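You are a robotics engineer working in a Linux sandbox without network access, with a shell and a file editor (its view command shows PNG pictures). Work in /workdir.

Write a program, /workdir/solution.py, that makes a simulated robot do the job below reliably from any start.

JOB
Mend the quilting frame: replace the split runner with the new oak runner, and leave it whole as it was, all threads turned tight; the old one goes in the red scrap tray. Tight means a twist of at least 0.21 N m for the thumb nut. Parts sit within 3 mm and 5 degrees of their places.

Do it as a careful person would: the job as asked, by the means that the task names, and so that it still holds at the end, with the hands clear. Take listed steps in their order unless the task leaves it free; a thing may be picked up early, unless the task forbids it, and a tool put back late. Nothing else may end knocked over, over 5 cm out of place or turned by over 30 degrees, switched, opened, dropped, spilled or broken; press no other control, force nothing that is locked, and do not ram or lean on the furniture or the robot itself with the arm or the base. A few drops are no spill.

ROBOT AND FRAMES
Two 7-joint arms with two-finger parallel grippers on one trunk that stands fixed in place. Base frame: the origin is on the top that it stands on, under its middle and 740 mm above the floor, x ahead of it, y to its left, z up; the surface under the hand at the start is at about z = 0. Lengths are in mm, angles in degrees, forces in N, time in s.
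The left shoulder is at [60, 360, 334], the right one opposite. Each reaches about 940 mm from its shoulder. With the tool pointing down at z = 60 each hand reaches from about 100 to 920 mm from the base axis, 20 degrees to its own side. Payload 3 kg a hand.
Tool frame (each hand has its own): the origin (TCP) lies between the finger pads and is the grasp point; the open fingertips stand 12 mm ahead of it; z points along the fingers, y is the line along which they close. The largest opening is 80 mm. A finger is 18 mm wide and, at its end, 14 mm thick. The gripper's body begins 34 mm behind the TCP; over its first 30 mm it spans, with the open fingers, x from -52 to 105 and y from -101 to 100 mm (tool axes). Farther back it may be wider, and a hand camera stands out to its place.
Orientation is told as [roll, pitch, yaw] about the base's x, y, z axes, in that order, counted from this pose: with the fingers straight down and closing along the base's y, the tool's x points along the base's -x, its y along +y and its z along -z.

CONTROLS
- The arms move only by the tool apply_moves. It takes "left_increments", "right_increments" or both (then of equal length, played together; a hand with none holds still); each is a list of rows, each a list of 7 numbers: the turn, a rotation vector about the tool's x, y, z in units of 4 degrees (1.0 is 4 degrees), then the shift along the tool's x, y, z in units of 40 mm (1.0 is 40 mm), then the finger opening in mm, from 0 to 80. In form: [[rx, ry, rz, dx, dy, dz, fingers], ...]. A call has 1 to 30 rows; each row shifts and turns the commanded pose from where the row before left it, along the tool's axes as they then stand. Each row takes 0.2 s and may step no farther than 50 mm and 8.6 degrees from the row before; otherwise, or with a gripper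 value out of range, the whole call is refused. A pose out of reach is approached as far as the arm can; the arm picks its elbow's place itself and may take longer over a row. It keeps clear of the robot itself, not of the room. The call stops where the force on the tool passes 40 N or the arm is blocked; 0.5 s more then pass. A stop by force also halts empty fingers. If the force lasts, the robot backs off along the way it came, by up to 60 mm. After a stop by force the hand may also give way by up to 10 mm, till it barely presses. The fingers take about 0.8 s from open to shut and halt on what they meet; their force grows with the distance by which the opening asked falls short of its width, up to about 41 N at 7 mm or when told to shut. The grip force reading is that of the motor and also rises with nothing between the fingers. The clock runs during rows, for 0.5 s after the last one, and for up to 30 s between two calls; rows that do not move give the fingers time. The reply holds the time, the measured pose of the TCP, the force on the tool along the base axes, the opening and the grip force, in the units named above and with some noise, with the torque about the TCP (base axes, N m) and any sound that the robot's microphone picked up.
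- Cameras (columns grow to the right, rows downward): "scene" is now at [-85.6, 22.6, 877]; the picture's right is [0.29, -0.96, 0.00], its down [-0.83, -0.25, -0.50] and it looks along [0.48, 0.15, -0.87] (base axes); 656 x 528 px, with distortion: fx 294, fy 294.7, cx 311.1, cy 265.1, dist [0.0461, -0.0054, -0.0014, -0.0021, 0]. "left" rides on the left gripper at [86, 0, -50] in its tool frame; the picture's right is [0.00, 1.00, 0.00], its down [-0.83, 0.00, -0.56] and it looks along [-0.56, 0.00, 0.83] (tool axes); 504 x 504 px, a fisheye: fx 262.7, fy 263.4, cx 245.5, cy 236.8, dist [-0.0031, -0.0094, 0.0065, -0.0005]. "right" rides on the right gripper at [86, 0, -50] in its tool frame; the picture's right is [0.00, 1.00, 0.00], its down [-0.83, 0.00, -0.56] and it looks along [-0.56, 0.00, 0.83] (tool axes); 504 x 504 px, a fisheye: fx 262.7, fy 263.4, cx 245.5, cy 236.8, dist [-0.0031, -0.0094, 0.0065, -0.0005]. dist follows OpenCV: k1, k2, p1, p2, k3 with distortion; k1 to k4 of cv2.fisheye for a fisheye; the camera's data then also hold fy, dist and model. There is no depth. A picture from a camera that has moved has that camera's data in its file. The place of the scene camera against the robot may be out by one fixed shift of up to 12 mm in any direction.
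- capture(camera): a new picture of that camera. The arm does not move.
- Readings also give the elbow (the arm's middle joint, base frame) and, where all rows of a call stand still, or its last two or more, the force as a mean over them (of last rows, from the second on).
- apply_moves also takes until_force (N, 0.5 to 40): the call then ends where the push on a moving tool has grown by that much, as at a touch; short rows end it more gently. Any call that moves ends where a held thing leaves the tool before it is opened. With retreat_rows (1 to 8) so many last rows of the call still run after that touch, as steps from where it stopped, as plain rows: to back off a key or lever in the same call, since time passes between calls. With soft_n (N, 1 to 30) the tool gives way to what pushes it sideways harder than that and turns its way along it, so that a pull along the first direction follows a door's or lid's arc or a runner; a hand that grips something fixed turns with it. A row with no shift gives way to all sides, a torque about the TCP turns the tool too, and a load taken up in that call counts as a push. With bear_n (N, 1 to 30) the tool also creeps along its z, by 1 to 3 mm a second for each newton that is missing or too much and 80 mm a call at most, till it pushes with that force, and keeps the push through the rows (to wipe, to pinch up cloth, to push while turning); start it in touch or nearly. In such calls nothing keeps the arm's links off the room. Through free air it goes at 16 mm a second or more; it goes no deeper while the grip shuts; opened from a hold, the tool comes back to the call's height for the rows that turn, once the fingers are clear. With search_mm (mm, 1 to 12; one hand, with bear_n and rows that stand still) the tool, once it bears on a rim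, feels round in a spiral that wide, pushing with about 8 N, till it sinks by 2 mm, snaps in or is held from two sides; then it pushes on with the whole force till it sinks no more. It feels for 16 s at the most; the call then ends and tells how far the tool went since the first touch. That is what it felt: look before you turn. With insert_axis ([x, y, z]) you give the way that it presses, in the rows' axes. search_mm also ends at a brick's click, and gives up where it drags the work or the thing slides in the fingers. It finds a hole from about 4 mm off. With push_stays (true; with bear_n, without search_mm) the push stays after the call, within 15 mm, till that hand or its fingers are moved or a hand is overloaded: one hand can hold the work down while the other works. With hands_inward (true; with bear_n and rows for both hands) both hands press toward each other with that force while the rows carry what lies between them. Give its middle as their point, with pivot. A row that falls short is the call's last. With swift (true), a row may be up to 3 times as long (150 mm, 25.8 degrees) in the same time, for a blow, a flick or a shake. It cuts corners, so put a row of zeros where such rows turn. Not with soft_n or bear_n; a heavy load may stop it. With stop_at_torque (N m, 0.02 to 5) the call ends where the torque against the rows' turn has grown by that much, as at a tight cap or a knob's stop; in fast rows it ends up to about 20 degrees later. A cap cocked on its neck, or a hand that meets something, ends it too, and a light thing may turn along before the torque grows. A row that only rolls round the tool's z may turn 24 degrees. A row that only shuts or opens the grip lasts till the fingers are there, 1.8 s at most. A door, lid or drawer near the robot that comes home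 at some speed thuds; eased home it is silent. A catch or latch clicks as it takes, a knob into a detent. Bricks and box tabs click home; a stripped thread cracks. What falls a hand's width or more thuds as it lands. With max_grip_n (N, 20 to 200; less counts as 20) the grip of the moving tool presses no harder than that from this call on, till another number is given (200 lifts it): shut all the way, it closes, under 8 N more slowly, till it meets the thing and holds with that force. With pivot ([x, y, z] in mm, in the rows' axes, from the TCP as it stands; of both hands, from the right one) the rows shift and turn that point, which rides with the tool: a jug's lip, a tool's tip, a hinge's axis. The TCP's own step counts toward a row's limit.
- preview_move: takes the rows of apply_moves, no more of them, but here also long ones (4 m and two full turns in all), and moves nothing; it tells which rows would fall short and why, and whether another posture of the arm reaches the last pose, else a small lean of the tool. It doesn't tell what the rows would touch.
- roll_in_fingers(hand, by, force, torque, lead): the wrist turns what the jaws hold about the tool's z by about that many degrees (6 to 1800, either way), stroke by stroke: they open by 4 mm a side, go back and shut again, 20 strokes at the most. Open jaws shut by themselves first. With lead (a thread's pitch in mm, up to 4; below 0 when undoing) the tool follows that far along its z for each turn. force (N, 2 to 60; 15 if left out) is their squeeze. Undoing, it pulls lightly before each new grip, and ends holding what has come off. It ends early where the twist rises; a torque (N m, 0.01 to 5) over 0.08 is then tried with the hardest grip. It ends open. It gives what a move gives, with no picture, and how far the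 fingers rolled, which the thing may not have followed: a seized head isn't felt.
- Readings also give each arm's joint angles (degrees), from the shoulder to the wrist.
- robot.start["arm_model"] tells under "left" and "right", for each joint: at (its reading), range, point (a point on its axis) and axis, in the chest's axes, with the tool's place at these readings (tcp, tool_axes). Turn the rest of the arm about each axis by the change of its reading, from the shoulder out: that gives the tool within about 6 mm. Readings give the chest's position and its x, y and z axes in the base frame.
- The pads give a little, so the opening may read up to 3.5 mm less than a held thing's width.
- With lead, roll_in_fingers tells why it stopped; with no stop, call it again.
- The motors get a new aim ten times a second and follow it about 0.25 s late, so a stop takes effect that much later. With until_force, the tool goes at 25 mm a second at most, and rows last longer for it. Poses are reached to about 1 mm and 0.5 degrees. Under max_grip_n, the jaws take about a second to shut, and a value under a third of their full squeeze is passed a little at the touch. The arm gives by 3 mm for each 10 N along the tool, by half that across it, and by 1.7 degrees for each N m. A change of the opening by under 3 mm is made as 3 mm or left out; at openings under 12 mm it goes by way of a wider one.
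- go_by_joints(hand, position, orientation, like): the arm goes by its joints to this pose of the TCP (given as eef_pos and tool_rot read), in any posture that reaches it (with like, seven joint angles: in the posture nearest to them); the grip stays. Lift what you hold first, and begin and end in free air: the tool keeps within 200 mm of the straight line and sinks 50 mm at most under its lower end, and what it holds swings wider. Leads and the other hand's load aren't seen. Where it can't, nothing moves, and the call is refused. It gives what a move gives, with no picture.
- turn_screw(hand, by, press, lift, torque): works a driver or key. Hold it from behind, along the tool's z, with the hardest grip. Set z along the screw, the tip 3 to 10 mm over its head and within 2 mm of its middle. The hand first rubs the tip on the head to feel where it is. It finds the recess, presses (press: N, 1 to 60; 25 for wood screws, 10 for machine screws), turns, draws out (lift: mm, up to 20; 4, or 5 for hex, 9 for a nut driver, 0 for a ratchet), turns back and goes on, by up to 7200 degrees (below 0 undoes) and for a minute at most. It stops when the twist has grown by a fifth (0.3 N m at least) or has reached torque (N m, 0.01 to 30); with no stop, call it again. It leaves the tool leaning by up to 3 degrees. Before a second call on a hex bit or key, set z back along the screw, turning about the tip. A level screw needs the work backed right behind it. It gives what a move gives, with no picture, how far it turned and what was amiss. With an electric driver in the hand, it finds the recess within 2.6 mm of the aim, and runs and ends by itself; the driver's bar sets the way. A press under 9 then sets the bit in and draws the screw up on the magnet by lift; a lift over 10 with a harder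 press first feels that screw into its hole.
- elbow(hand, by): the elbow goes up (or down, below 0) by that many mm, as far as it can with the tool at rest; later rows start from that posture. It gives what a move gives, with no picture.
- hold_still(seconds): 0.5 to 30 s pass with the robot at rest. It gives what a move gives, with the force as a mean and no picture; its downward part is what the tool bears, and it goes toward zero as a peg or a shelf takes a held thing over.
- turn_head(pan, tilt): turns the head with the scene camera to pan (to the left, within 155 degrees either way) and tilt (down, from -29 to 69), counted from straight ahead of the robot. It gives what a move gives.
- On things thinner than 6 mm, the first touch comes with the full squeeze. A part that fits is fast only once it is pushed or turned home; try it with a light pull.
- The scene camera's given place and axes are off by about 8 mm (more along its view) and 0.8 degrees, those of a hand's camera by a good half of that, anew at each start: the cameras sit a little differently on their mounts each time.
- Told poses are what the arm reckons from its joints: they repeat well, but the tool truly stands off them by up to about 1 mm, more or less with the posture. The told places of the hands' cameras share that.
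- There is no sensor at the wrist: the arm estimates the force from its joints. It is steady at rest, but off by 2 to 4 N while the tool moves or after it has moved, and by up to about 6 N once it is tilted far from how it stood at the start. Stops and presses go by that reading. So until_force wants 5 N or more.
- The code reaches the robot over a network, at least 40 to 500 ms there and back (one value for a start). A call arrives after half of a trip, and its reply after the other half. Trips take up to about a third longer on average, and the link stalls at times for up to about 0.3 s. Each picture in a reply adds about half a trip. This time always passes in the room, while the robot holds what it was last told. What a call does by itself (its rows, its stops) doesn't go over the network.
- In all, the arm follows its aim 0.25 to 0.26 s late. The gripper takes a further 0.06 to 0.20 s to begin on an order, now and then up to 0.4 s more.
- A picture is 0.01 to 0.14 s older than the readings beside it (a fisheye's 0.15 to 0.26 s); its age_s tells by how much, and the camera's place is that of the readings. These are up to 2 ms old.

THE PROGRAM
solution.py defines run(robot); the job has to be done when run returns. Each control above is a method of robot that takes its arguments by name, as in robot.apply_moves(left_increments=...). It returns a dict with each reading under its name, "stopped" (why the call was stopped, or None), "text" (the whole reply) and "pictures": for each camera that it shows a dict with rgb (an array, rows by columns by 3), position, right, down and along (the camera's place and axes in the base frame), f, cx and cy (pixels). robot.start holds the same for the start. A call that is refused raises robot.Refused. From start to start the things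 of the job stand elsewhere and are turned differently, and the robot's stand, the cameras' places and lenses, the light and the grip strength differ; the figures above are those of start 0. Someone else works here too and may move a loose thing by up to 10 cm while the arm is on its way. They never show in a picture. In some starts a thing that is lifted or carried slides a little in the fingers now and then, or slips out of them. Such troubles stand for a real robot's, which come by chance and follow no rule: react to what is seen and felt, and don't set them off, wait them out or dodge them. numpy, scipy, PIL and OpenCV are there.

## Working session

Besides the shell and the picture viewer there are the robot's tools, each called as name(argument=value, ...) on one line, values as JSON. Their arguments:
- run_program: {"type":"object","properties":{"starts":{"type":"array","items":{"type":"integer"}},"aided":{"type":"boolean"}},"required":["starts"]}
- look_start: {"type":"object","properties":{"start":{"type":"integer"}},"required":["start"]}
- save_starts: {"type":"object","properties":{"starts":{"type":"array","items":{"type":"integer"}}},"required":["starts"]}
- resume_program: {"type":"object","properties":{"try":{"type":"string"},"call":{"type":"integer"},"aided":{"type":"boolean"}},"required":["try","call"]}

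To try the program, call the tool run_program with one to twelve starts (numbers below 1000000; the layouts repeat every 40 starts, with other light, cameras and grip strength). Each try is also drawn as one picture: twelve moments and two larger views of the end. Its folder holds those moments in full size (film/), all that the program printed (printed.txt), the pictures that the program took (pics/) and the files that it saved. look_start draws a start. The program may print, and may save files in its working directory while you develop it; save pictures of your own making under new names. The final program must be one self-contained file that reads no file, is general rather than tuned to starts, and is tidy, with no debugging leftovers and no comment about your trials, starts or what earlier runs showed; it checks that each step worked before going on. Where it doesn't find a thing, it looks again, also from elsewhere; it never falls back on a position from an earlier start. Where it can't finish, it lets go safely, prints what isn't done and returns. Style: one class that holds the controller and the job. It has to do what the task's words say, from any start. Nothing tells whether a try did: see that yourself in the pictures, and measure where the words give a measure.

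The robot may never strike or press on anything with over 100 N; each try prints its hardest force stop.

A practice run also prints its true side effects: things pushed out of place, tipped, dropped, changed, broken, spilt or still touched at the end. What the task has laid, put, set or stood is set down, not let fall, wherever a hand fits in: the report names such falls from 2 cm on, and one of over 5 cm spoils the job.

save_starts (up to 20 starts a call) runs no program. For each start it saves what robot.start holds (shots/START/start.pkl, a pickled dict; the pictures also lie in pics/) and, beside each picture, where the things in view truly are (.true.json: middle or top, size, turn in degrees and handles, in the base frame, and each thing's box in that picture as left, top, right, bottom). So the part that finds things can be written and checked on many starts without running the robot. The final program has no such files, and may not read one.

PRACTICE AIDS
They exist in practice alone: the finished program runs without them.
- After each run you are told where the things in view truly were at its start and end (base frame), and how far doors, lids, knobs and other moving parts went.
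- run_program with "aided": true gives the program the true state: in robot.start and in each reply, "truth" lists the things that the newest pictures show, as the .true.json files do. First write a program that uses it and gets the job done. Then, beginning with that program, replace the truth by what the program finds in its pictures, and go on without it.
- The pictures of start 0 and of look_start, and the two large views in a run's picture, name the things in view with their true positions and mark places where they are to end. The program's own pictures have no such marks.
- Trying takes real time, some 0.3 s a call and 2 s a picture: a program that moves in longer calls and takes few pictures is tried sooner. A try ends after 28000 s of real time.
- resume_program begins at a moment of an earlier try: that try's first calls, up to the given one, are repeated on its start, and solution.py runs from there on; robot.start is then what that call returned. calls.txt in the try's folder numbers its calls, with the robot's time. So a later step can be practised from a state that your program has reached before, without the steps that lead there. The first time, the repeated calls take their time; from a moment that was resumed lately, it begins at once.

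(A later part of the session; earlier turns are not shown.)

run_program(starts=[165,166,167,168,169,170,171,172,173,174,175,176], aided=false)

```text
start 165: the program ran to its end; ended at 1582 s after 899 calls; force stops 0; side effects: none; picture: runs/023_start165/film.png
truly, at the start (base frame, mm): frame stand middle [319.0, 359.0, 48.0], turned -74.0 degrees; oak runner middle [394.0, 381.0, 59.0], turned -74.0 degrees; oak runner middle [263.0, -19.0, 9.0], turned 3.0 degrees; frame stretcher middle [284.0, 479.0, 75.0], turned 16.0 degrees; frame stretcher middle [355.0, 239.0, 75.0], turned 16.0 degrees; thumb nut middle [209.0, 457.0, 90.0], turned -74.0 degrees; thumb nut middle [359.0, 501.0, 90.0], turned -74.0 degrees; thumb nut middle [280.0, 217.0, 90.0], turned -74.0 degrees; thumb nut middle [430.0, 261.0, 90.0], turned -74.0 degrees; split runner middle [245.0, 337.0, 59.0], turned -74.0 degrees; scrap tray top [270.0, -164.0, 4.0], turned -102.0 degrees; quilting frame leaflet middle [577.0, -141.0, 133.0], turned -92.0 degrees; red doll quilt middle [374.0, 724.0, 19.0], its own corners [[368.0, 718.0, 3.0], [454.0, 779.0, 14.0], [422.0, 641.0, 30.0], [294.0, 636.0, 3.0]], 34% lying open
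truly, at the end (base frame, mm): frame stand middle [317.0, 362.0, 48.0], turned -75.0 degrees; oak runner middle [392.0, 383.0, 59.0], turned -75.0 degrees; oak runner middle [242.0, 342.0, 59.0], turned 105.0 degrees; frame stretcher middle [285.0, 483.0, 75.0], turned 16.0 degrees; frame stretcher middle [350.0, 242.0, 75.0], turned 16.0 degrees; thumb nut middle [209.0, 462.0, 90.0], turned 65.0 degrees; thumb nut middle [359.0, 503.0, 90.0], turned 115.0 degrees; thumb nut middle [275.0, 221.0, 90.0], turned 176.0 degrees; thumb nut middle [426.0, 262.0, 90.0], turned -34.0 degrees; split runner middle [269.0, -162.0, 13.0], turned 168.0 degrees; scrap tray top [270.0, -164.0, 4.0], turned -102.0 degrees
thumb nut 1 holds 0.40 N m
thumb nut 2 holds 0.26 N m
thumb nut 3 holds 0.38 N m
thumb nut 4 holds 0.45 N m
The frame is mended.

start 166: the program ran to its end; ended at 1464 s after 924 calls; force stops 0; side effects: none; picture: runs/023_start166/film.png
truly, at the start (base frame, mm): frame stand middle [238.0, -67.0, 48.0], turned -23.0 degrees; oak runner middle [269.0, 5.0, 59.0], turned -23.0 degrees; oak runner middle [583.0, 6.0, 9.0], turned 89.0 degrees; frame stretcher middle [123.0, -18.0, 75.0], turned 67.0 degrees; frame stretcher middle [353.0, -116.0, 75.0], turned 67.0 degrees; thumb nut middle [92.0, -89.0, 90.0], turned -23.0 degrees; thumb nut middle [154.0, 54.0, 90.0], turned -23.0 degrees; thumb nut middle [322.0, -188.0, 90.0], turned -23.0 degrees; thumb nut middle [384.0, -44.0, 90.0], turned -23.0 degrees; split runner middle [207.0, -139.0, 59.0], turned -23.0 degrees; scrap tray top [712.0, 22.0, 4.0], turned -1.0 degrees; quilting frame leaflet middle [687.0, 330.0, 133.0], turned -2.0 degrees; red scrap tray middle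 [712.0, 22.0, 11.0], turned -1.0 degrees
truly, at the end (base frame, mm): frame stand middle [235.0, -64.0, 48.0], turned -24.0 degrees; oak runner middle [267.0, 7.0, 59.0], turned -24.0 degrees; oak runner middle [204.0, -136.0, 59.0], turned -24.0 degrees; frame stretcher middle [121.0, -14.0, 75.0], turned -114.0 degrees; frame stretcher middle [350.0, -115.0, 75.0], turned 66.0 degrees; thumb nut middle [89.0, -85.0, 90.0], turned -161.0 degrees; thumb nut middle [152.0, 58.0, 90.0], turned -138.0 degrees; thumb nut middle [318.0, -186.0, 90.0], turned -53.0 degrees; thumb nut middle [381.0, -43.0, 90.0], turned -148.0 degrees; split runner middle [711.0, 21.0, 13.0], turned -92.0 degrees; scrap tray top [712.0, 22.0, 4.0], turned -1.0 degrees
Setback: stretcher 2 slipped out of the fingers.
thumb nut 1 holds 0.40 N m
thumb nut 2 holds 0.42 N m
Setback: thumb nut 3 slipped out of the fingers.
thumb nut 3 holds 0.35 N m
thumb nut 4 holds 0.33 N m
The frame is mended.

start 167: the program ran to its end; ended at 1238 s after 761 calls; force stops 0; side effects: none; picture: runs/023_start167/film.png
truly, at the start (base frame, mm): frame stand middle [363.0, 16.0, 48.0], turned 2.0 degrees; oak runner middle [361.0, 94.0, 59.0], turned 2.0 degrees; oak runner middle [482.0, 361.0, 9.0], turned 143.0 degrees; frame stretcher middle [238.0, 12.0, 75.0], turned 92.0 degrees; frame stretcher middle [488.0, 20.0, 75.0], turned 92.0 degrees; thumb nut middle [241.0, -66.0, 90.0], turned 2.0 degrees; thumb nut middle [236.0, 90.0, 90.0], turned 2.0 degrees; thumb nut middle [490.0, -58.0, 90.0], turned 2.0 degrees; thumb nut middle [486.0, 98.0, 90.0], turned 2.0 degrees; split runner middle [366.0, -62.0, 59.0], turned 2.0 degrees; scrap tray top [550.0,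 441.0, 4.0], turned 45.0 degrees; red scrap tray middle [550.0, 441.0, 11.0], turned 45.0 degrees; quilting frame leaflet middle [317.0, 632.0, 133.0], turned 42.0 degrees; blue doll quilt middle [665.0, 732.0, 22.0], its own corners [[726.0, 669.0, 3.0], [599.0, 707.0, 3.0], [594.0, 829.0, 9.0], [661.0, 719.0, 72.0]], 27% lying open
truly, at the end (base frame, mm): frame stand middle [364.0, 17.0, 48.0], turned 2.0 degrees; oak runner middle [362.0, 95.0, 59.0], turned 2.0 degrees; oak runner middle [367.0, -60.0, 59.0], turned 2.0 degrees; frame stretcher middle [240.0, 13.0, 75.0], turned 92.0 degrees; frame stretcher middle [489.0, 20.0, 75.0], turned 92.0 degrees; thumb nut middle [241.0, -64.0, 90.0], turned 28.0 degrees; thumb nut middle [237.0, 92.0, 90.0], turned -63.0 degrees; thumb nut middle [491.0, -57.0, 90.0], turned -86.0 degrees; thumb nut middle [487.0, 98.0, 90.0], turned -140.0 degrees; split runner middle [550.0, 439.0, 13.0], turned 135.0 degrees; scrap tray top [550.0, 441.0, 4.0], turned 45.0 degrees
thumb nut 1 holds 0.39 N m
thumb nut 2 holds 0.37 N m
thumb nut 3 holds 0.42 N m
thumb nut 4 holds 0.41 N m
The frame is mended.

start 168: the program ran to its end; ended at 1485 s after 922 calls; force stops 1, the hardest at 40 N; side effects: none; picture: runs/023_start168/film.png
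truly, at the start (base frame, mm): frame stand middle [262.0, 67.0, 48.0], turned 3.0 degrees; oak runner middle [258.0, 145.0, 59.0], turned 3.0 degrees; oak runner middle [477.0, 13.0, 9.0], turned 95.0 degrees; frame stretcher middle [137.0, 61.0, 75.0], turned 93.0 degrees; frame stretcher middle [387.0, 73.0, 75.0], turned 93.0 degrees; thumb nut middle [141.0, -17.0, 90.0], turned 3.0 degrees; thumb nut middle [133.0, 139.0, 90.0], turned 3.0 degrees; thumb nut middle [391.0, -4.0, 90.0], turned 3.0 degrees; thumb nut middle [383.0, 151.0, 90.0], turned 3.0 degrees; split runner middle [266.0, -11.0, 59.0], turned 3.0 degrees; scrap tray top [609.0, 28.0, 4.0], turned 8.0 degrees; quilting frame leaflet middle [586.0, 329.0, 133.0], turned 1.0 degrees; red scrap tray middle [609.0, 28.0, 11.0], turned 8.0 degrees
truly, at the end (base frame, mm): frame stand middle [262.0, 61.0, 48.0], turned 1.0 degrees; oak runner middle [259.0, 139.0, 59.0], turned 1.0 degrees; oak runner middle [263.0, -17.0, 59.0], turned -179.0 degrees; frame stretcher middle [137.0, 59.0, 75.0], turned 92.0 degrees; frame stretcher middle [386.0, 64.0, 75.0], turned 91.0 degrees; thumb nut middle [139.0, -20.0, 90.0], turned 25.0 degrees; thumb nut middle [135.0, 136.0, 90.0], turned 85.0 degrees; thumb nut middle [388.0, -14.0, 90.0], turned -72.0 degrees; thumb nut middle [385.0, 142.0, 90.0], turned -65.0 degrees; split runner middle [607.0, 29.0, 13.0], turned 99.0 degrees; scrap tray top [609.0, 29.0, 4.0], turned 8.0 degrees
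thumb nut 1 holds 0.29 N m
thumb nut 2 holds 0.43 N m
Setback: thumb nut 3 slipped out of the fingers.
thumb nut 3 holds 0.29 N m
thumb nut 4 holds 0.41 N m
The frame is mended.

start 169: the program ran to its end; ended at 1412 s after 926 calls; force stops 0; side effects: none; picture: runs/023_start169/film.png
truly, at the start (base frame, mm): frame stand middle [228.0, 25.0, 48.0], turned -64.0 degrees; oak runner middle [298.0, 59.0, 59.0], turned -64.0 degrees; oak runner middle [577.0, -6.0, 9.0], turned 76.0 degrees; frame stretcher middle [172.0, 137.0, 75.0], turned 26.0 degrees; frame stretcher middle [283.0, -87.0, 75.0], turned 26.0 degrees; thumb nut middle [102.0, 102.0, 90.0], turned -64.0 degrees; thumb nut middle [242.0, 171.0, 90.0], turned -64.0 degrees; thumb nut middle [214.0, -122.0, 90.0], turned -64.0 degrees; thumb nut middle [353.0, -52.0, 90.0], turned -64.0 degrees; split runner middle [158.0, -10.0, 59.0], turned -64.0 degrees; scrap tray top [696.0, 18.0, 4.0], turned -2.0 degrees; quilting frame leaflet middle [667.0, 330.0, 133.0], turned -4.0 degrees; red scrap tray middle [696.0, 18.0, 11.0], turned -2.0 degrees
truly, at the end (base frame, mm): frame stand middle [228.0, 25.0, 48.0], turned -64.0 degrees; oak runner middle [298.0, 59.0, 59.0], turned -64.0 degrees; oak runner middle [157.0, -8.0, 59.0], turned 116.0 degrees; frame stretcher middle [173.0, 137.0, 75.0], turned 26.0 degrees; frame stretcher middle [282.0, -87.0, 75.0], turned 26.0 degrees; thumb nut middle [103.0, 104.0, 90.0], turned -129.0 degrees; thumb nut middle [244.0, 172.0, 90.0], turned 86.0 degrees; thumb nut middle [212.0, -121.0, 90.0], turned -31.0 degrees; thumb nut middle [352.0, -53.0, 90.0], turned -163.0 degrees; split runner middle [695.0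, 18.0, 13.0], turned -92.0 degrees; scrap tray top [696.0, 18.0, 4.0], turned -2.0 degrees
thumb nut 1 holds 0.28 N m
thumb nut 2 holds 0.44 N m
thumb nut 3 holds 0.31 N m
thumb nut 4 holds 0.47 N m
The frame is mended.

start 170: the program ran to its end; ended at 1625 s after 942 calls; force stops 2, the hardest at 40 N; side effects: none; picture: runs/023_start170/film.png
truly, at the start (base frame, mm): frame stand middle [504.0, 341.0, 48.0], turned -85.0 degrees; oak runner middle [581.0, 348.0, 59.0], turned -85.0 degrees; oak runner middle [351.0, -46.0, 9.0], turned -5.0 degrees; frame stretcher middle [492.0, 465.0, 75.0], turned 5.0 degrees; frame stretcher middle [515.0, 216.0, 75.0], turned 5.0 degrees; thumb nut middle [415.0, 458.0, 90.0], turned -85.0 degrees; thumb nut middle [570.0, 472.0, 90.0], turned -85.0 degrees; thumb nut middle [437.0, 209.0, 90.0], turned -85.0 degrees; thumb nut middle [593.0, 223.0, 90.0], turned -85.0 degrees; split runner middle [426.0, 334.0, 59.0], turned -85.0 degrees; scrap tray top [367.0, -163.0, 4.0], turned -86.0 degrees; quilting frame leaflet middle [675.0, -103.0, 133.0], turned -87.0 degrees; red doll quilt middle [474.0, 724.0, 19.0], its own corners [[468.0, 718.0, 3.0], [554.0, 779.0, 14.0], [522.0, 641.0, 30.0], [394.0, 636.0, 3.0]], 34% lying open; red scrap tray middle [367.0, -163.0, 11.0], turned -86.0 degrees
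truly, at the end (base frame, mm): frame stand middle [501.0, 339.0, 48.0], turned -86.0 degrees; oak runner middle [579.0, 344.0, 59.0], turned -86.0 degrees; oak runner middle [423.0, 332.0, 59.0], turned 94.0 degrees; frame stretcher middle [493.0, 464.0, 75.0], turned 4.0 degrees; frame stretcher middle [511.0, 214.0, 75.0], turned 4.0 degrees; thumb nut middle [415.0, 458.0, 90.0], turned 143.0 degrees; thumb nut middle [570.0, 469.0, 90.0], turned -77.0 degrees; thumb nut middle [433.0, 208.0, 90.0], turned 57.0 degrees; thumb nut middle [588.0, 220.0, 90.0], turned 163.0 degrees; split runner middle [366.0, -163.0, 13.0], turned -176.0 degrees; scrap tray top [367.0, -163.0, 4.0], turned -86.0 degrees
Setback: thumb nut 3 slipped out of the fingers.
Setback: thumb nut 3 slipped out of the fingers.
Setback: thumb nut 1 slipped out of the fingers.
thumb nut 1 holds 0.39 N m
Setback: thumb nut 2 slipped out of the fingers.
thumb nut 2 holds 0.33 N m
thumb nut 3 holds 0.41 N m
thumb nut 4 holds 0.35 N m
The frame is mended.

start 171: the program ran to its end; ended at 1420 s after 834 calls; force stops 0; side effects: none; picture: runs/023_start171/film.png
truly, at the start (base frame, mm): frame stand middle [240.0, -109.0, 48.0], turned -54.0 degrees; oak runner middle [303.0, -63.0, 59.0], turned -54.0 degrees; oak runner middle [572.0, -1.0, 9.0], turned 82.0 degrees; frame stretcher middle [166.0, -8.0, 75.0], turned 36.0 degrees; frame stretcher middle [314.0, -210.0, 75.0], turned 36.0 degrees; thumb nut middle [103.0, -54.0, 90.0], turned -54.0 degrees; thumb nut middle [229.0, 38.0, 90.0], turned -54.0 degrees; thumb nut middle [251.0, -256.0, 90.0], turned -54.0 degrees; thumb nut middle [377.0, -164.0, 90.0], turned -54.0 degrees; split runner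 middle [177.0, -155.0, 59.0], turned -54.0 degrees; scrap tray top [707.0, 21.0, 4.0], turned 6.0 degrees; quilting frame leaflet middle [650.0, 342.0, 133.0], turned 0.0 degrees; red scrap tray middle [707.0, 21.0, 11.0], turned 6.0 degrees
truly, at the end (base frame, mm): frame stand middle [237.0, -107.0, 48.0], turned -55.0 degrees; oak runner middle [301.0, -62.0, 59.0], turned -55.0 degrees; oak runner middle [173.0, -153.0, 59.0], turned 125.0 degrees; frame stretcher middle [165.0, -6.0, 75.0], turned 35.0 degrees; frame stretcher middle [309.0, -210.0, 75.0], turned 35.0 degrees; thumb nut middle [102.0, -50.0, 90.0], turned 67.0 degrees; thumb nut middle [229.0, 40.0, 90.0], turned 18.0 degrees; thumb nut middle [246.0, -254.0, 90.0], turned 87.0 degrees; thumb nut middle [373.0, -165.0, 90.0], turned 34.0 degrees; split runner middle [707.0, 21.0, 13.0], turned -83.0 degrees; scrap tray top [707.0, 21.0, 4.0], turned 6.0 degrees
thumb nut 1 holds 0.29 N m
thumb nut 2 holds 0.31 N m
thumb nut 3 holds 0.35 N m
thumb nut 4 holds 0.35 N m
The frame is mended.

start 172: the program ran to its end; ended at 1490 s after 925 calls; force stops 0; side effects: none; picture: runs/023_start172/film.png
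truly, at the start (base frame, mm): frame stand middle [266.0, -59.0, 48.0], turned 35.0 degrees; oak runner middle [221.0, 5.0, 59.0], turned 35.0 degrees; oak runner middle [596.0, 9.0, 9.0], turned 96.0 degrees; frame stretcher middle [163.0, -130.0, 75.0], turned 125.0 degrees; frame stretcher middle [369.0, 12.0, 75.0], turned 125.0 degrees; thumb nut middle [207.0, -194.0, 90.0], turned 35.0 degrees; thumb nut middle [119.0, -66.0, 90.0], turned 35.0 degrees; thumb nut middle [413.0, -52.0, 90.0], turned 35.0 degrees; thumb nut middle [324.0, 76.0, 90.0], turned 35.0 degrees; split runner middle [310.0, -123.0, 59.0], turned 35.0 degrees; scrap tray top [704.0, 27.0, 4.0], turned -1.0 degrees; quilting frame leaflet middle [655.0, 330.0, 133.0], turned 4.0 degrees; red scrap tray middle [704.0, 27.0, 11.0], turned -1.0 degrees
truly, at the end (base frame, mm): frame stand middle [269.0, -59.0, 48.0], turned 34.0 degrees; oak runner middle [224.0, 5.0, 59.0], turned 34.0 degrees; oak runner middle [313.0, -124.0, 59.0], turned 34.0 degrees; frame stretcher middle [166.0, -130.0, 75.0], turned 125.0 degrees; frame stretcher middle [372.0, 11.0, 75.0], turned 125.0 degrees; thumb nut middle [210.0, -195.0, 90.0], turned 80.0 degrees; thumb nut middle [121.0, -66.0, 90.0], turned -149.0 degrees; thumb nut middle [416.0, -53.0, 90.0], turned -175.0 degrees; thumb nut middle [328.0, 76.0, 90.0], turned 88.0 degrees; split runner middle [703.0, 27.0, 13.0], turned 89.0 degrees; scrap tray top [704.0, 27.0, 4.0], turned -1.0 degrees
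Setback: new runner slipped out of the fingers.
thumb nut 1 holds 0.36 N m
thumb nut 2 holds 0.34 N m
thumb nut 3 holds 0.35 N m
thumb nut 4 holds 0.34 N m
The frame is mended.

start 173: the program ran to its end; ended at 1598 s after 939 calls; force stops 0; side effects: none; picture: runs/023_start173/film.png
truly, at the start (base frame, mm): frame stand middle [318.0, -81.0, 48.0], turned 16.0 degrees; oak runner middle [296.0, -7.0, 59.0], turned 16.0 degrees; oak runner middle [581.0, 19.0, 9.0], turned 95.0 degrees; frame stretcher middle [197.0, -116.0, 75.0], turned 106.0 degrees; frame stretcher middle [438.0, -47.0, 75.0], turned 106.0 degrees; thumb nut middle [219.0, -191.0, 90.0], turned 16.0 degrees; thumb nut middle [176.0, -41.0, 90.0], turned 16.0 degrees; thumb nut middle [459.0, -122.0, 90.0], turned 16.0 degrees; thumb nut middle [416.0, 28.0, 90.0], turned 16.0 degrees; split runner middle [339.0, -156.0, 59.0], turned 16.0 degrees; scrap tray top [700.0, 26.0, 4.0], turned -8.0 degrees; quilting frame leaflet middle [662.0, 319.0, 133.0], turned 0.0 degrees; red scrap tray middle [700.0, 26.0, 11.0], turned -8.0 degrees
truly, at the end (base frame, mm): frame stand middle [315.0, -81.0, 48.0], turned 15.0 degrees; oak runner middle [294.0, -6.0, 59.0], turned 15.0 degrees; oak runner middle [335.0, -156.0, 59.0], turned 15.0 degrees; frame stretcher middle [194.0, -115.0, 75.0], turned 105.0 degrees; frame stretcher middle [435.0, -48.0, 75.0], turned 105.0 degrees; thumb nut middle [215.0, -189.0, 90.0], turned 32.0 degrees; thumb nut middle [174.0, -39.0, 90.0], turned 73.0 degrees; thumb nut middle [456.0, -123.0, 90.0], turned -166.0 degrees; thumb nut middle [415.0, 27.0, 90.0], turned 80.0 degrees; split runner middle [701.0, 26.0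, 13.0], turned 82.0 degrees; scrap tray top [700.0, 26.0, 4.0], turned -8.0 degrees
thumb nut 1 holds 0.23 N m
thumb nut 2 holds 0.45 N m
Setback: thumb nut 3 slipped out of the fingers.
thumb nut 3 holds 0.35 N m
thumb nut 4 holds 0.32 N m
The frame is mended.

start 174: the program ran to its end; ended at 1442 s after 806 calls; force stops 0; side effects: none; picture: runs/023_start174/film.png
truly, at the start (base frame, mm): frame stand middle [333.0, -44.0, 48.0], turned -71.0 degrees; oak runner middle [407.0, -19.0, 59.0], turned -71.0 degrees; oak runner middle [568.0, 29.0, 9.0], turned 89.0 degrees; frame stretcher middle [293.0, 75.0, 75.0], turned 19.0 degrees; frame stretcher middle [373.0, -162.0, 75.0], turned 19.0 degrees; thumb nut middle [219.0, 50.0, 90.0], turned -71.0 degrees; thumb nut middle [367.0, 100.0, 90.0], turned -71.0 degrees; thumb nut middle [299.0, -187.0, 90.0], turned -71.0 degrees; thumb nut middle [447.0, -137.0, 90.0], turned -71.0 degrees; split runner middle [259.0, -69.0, 59.0], turned -71.0 degrees; scrap tray top [696.0, 22.0, 4.0], turned 8.0 degrees; quilting frame leaflet middle [671.0, 320.0, 133.0], turned 2.0 degrees; red scrap tray middle [696.0, 22.0, 11.0], turned 8.0 degrees
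truly, at the end (base frame, mm): frame stand middle [331.0, -47.0, 48.0], turned -72.0 degrees; oak runner middle [405.0, -23.0, 59.0], turned -72.0 degrees; oak runner middle [257.0, -71.0, 59.0], turned 108.0 degrees; frame stretcher middle [292.0, 72.0, 75.0], turned 18.0 degrees; frame stretcher middle [370.0, -165.0, 75.0], turned 18.0 degrees; thumb nut middle [218.0, 47.0, 90.0], turned -56.0 degrees; thumb nut middle [366.0, 96.0, 90.0], turned -69.0 degrees; thumb nut middle [296.0, -190.0, 90.0], turned -37.0 degrees; thumb nut middle [444.0, -142.0, 90.0], turned 31.0 degrees; split runner middle [694.0, 22.0, 13.0], turned -82.0 degrees; scrap tray top [696.0, 22.0, 4.0], turned 8.0 degrees
thumb nut 1 holds 0.31 N m
thumb nut 2 holds 0.38 N m
thumb nut 3 holds 0.31 N m
thumb nut 4 holds 0.40 N m
The frame is mended.

start 175: the program ran to its end; ended at 1627 s after 938 calls; force stops 0; side effects: none; picture: runs/023_start175/film.png
truly, at the start (base frame, mm): frame stand middle [320.0, -107.0, 48.0], turned 22.0 degrees; oak runner middle [291.0, -34.0, 59.0], turned 22.0 degrees; oak runner middle [577.0, 24.0, 9.0], turned 70.0 degrees; frame stretcher middle [204.0, -153.0, 75.0], turned 112.0 degrees; frame stretcher middle [436.0, -60.0, 75.0], turned 112.0 degrees; thumb nut middle [233.0, -225.0, 90.0], turned 22.0 degrees; thumb nut middle [175.0, -81.0, 90.0], turned 22.0 degrees; thumb nut middle [465.0, -133.0, 90.0], turned 22.0 degrees; thumb nut middle [407.0, 12.0, 90.0], turned 22.0 degrees; split runner middle [349.0, -179.0, 59.0], turned 22.0 degrees; scrap tray top [716.0, 21.0, 4.0], turned -2.0 degrees; quilting frame leaflet middle [658.0, 323.0, 133.0], turned 3.0 degrees; red scrap tray middle [716.0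, 21.0, 11.0], turned -2.0 degrees
truly, at the end (base frame, mm): frame stand middle [319.0, -105.0, 48.0], turned 21.0 degrees; oak runner middle [291.0, -32.0, 59.0], turned 21.0 degrees; oak runner middle [347.0, -178.0, 59.0], turned 21.0 degrees; frame stretcher middle [203.0, -149.0, 75.0], turned 111.0 degrees; frame stretcher middle [436.0, -60.0, 75.0], turned 111.0 degrees; thumb nut middle [230.0, -222.0, 90.0], turned 49.0 degrees; thumb nut middle [175.0, -76.0, 90.0], turned -33.0 degrees; thumb nut middle [464.0, -133.0, 90.0], turned -143.0 degrees; thumb nut middle [408.0, 13.0, 90.0], turned 83.0 degrees; split runner middle [715.0, 22.0, 13.0], turned 88.0 degrees; scrap tray top [716.0, 21.0, 4.0], turned -2.0 degrees
thumb nut 1 holds 0.28 N m
thumb nut 2 holds 0.27 N m
thumb nut 3 holds 0.30 N m
thumb nut 4 holds 0.36 N m
The frame is mended.

start 176: the program ran to its end; ended at 2551 s after 1135 calls; force stops 0; side effects: none; picture: runs/023_start176/film.png
truly, at the start (base frame, mm): frame stand middle [253.0, -29.0, 48.0], turned 19.0 degrees; oak runner middle [227.0, 45.0, 59.0], turned 19.0 degrees; oak runner middle [478.0, 22.0, 9.0], turned 84.0 degrees; frame stretcher middle [134.0, -70.0, 75.0], turned 109.0 degrees; frame stretcher middle [371.0, 11.0, 75.0], turned 109.0 degrees; thumb nut middle [160.0, -144.0, 90.0], turned 19.0 degrees; thumb nut middle [109.0, 4.0, 90.0], turned 19.0 degrees; thumb nut middle [396.0, -62.0, 90.0], turned 19.0 degrees; thumb nut middle [346.0, 85.0, 90.0], turned 19.0 degrees; split runner middle [278.0, -103.0, 59.0], turned 19.0 degrees; scrap tray top [593.0, 31.0, 4.0], turned 4.0 degrees; quilting frame leaflet middle [580.0, 328.0, 133.0], turned 2.0 degrees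; red scrap tray middle [593.0, 31.0, 11.0], turned 4.0 degrees
truly, at the end (base frame, mm): frame stand middle [261.0, 34.0, 48.0], turned 19.0 degrees; oak runner middle [236.0, 108.0, 59.0], turned 19.0 degrees; oak runner middle [285.0, -40.0, 59.0], turned 19.0 degrees; frame stretcher middle [143.0, -6.0, 75.0], turned 109.0 degrees; frame stretcher middle [379.0, 75.0, 75.0], turned 108.0 degrees; thumb nut middle [168.0, -80.0, 90.0], turned 29.0 degrees; thumb nut middle [118.0, 68.0, 90.0], turned 49.0 degrees; thumb nut middle [652.0, -220.0, 14.0], turned 146.0 degrees; thumb nut middle [355.0, 148.0, 90.0], turned 105.0 degrees; split runner middle [593.0, 32.0, 13.0], turned 94.0 degrees; scrap tray top [593.0, 31.0, 4.0], turned 4.0 degrees
thumb nut 1 holds 0.38 N m
Setback: thumb nut 2 slipped out of the fingers.
Setback: thumb nut 2 slipped out of the fingers.
Setback: thumb nut 2 was not found.
thumb nut 3 holds 0.28 N m
thumb nut 4 holds 0.34 N m
Setback: thumb nut 2 was not found.
Setback: thumb nut 2 was not found.
Not done: screw thumb nut 2 on tight; leave the frame where it stood.
```

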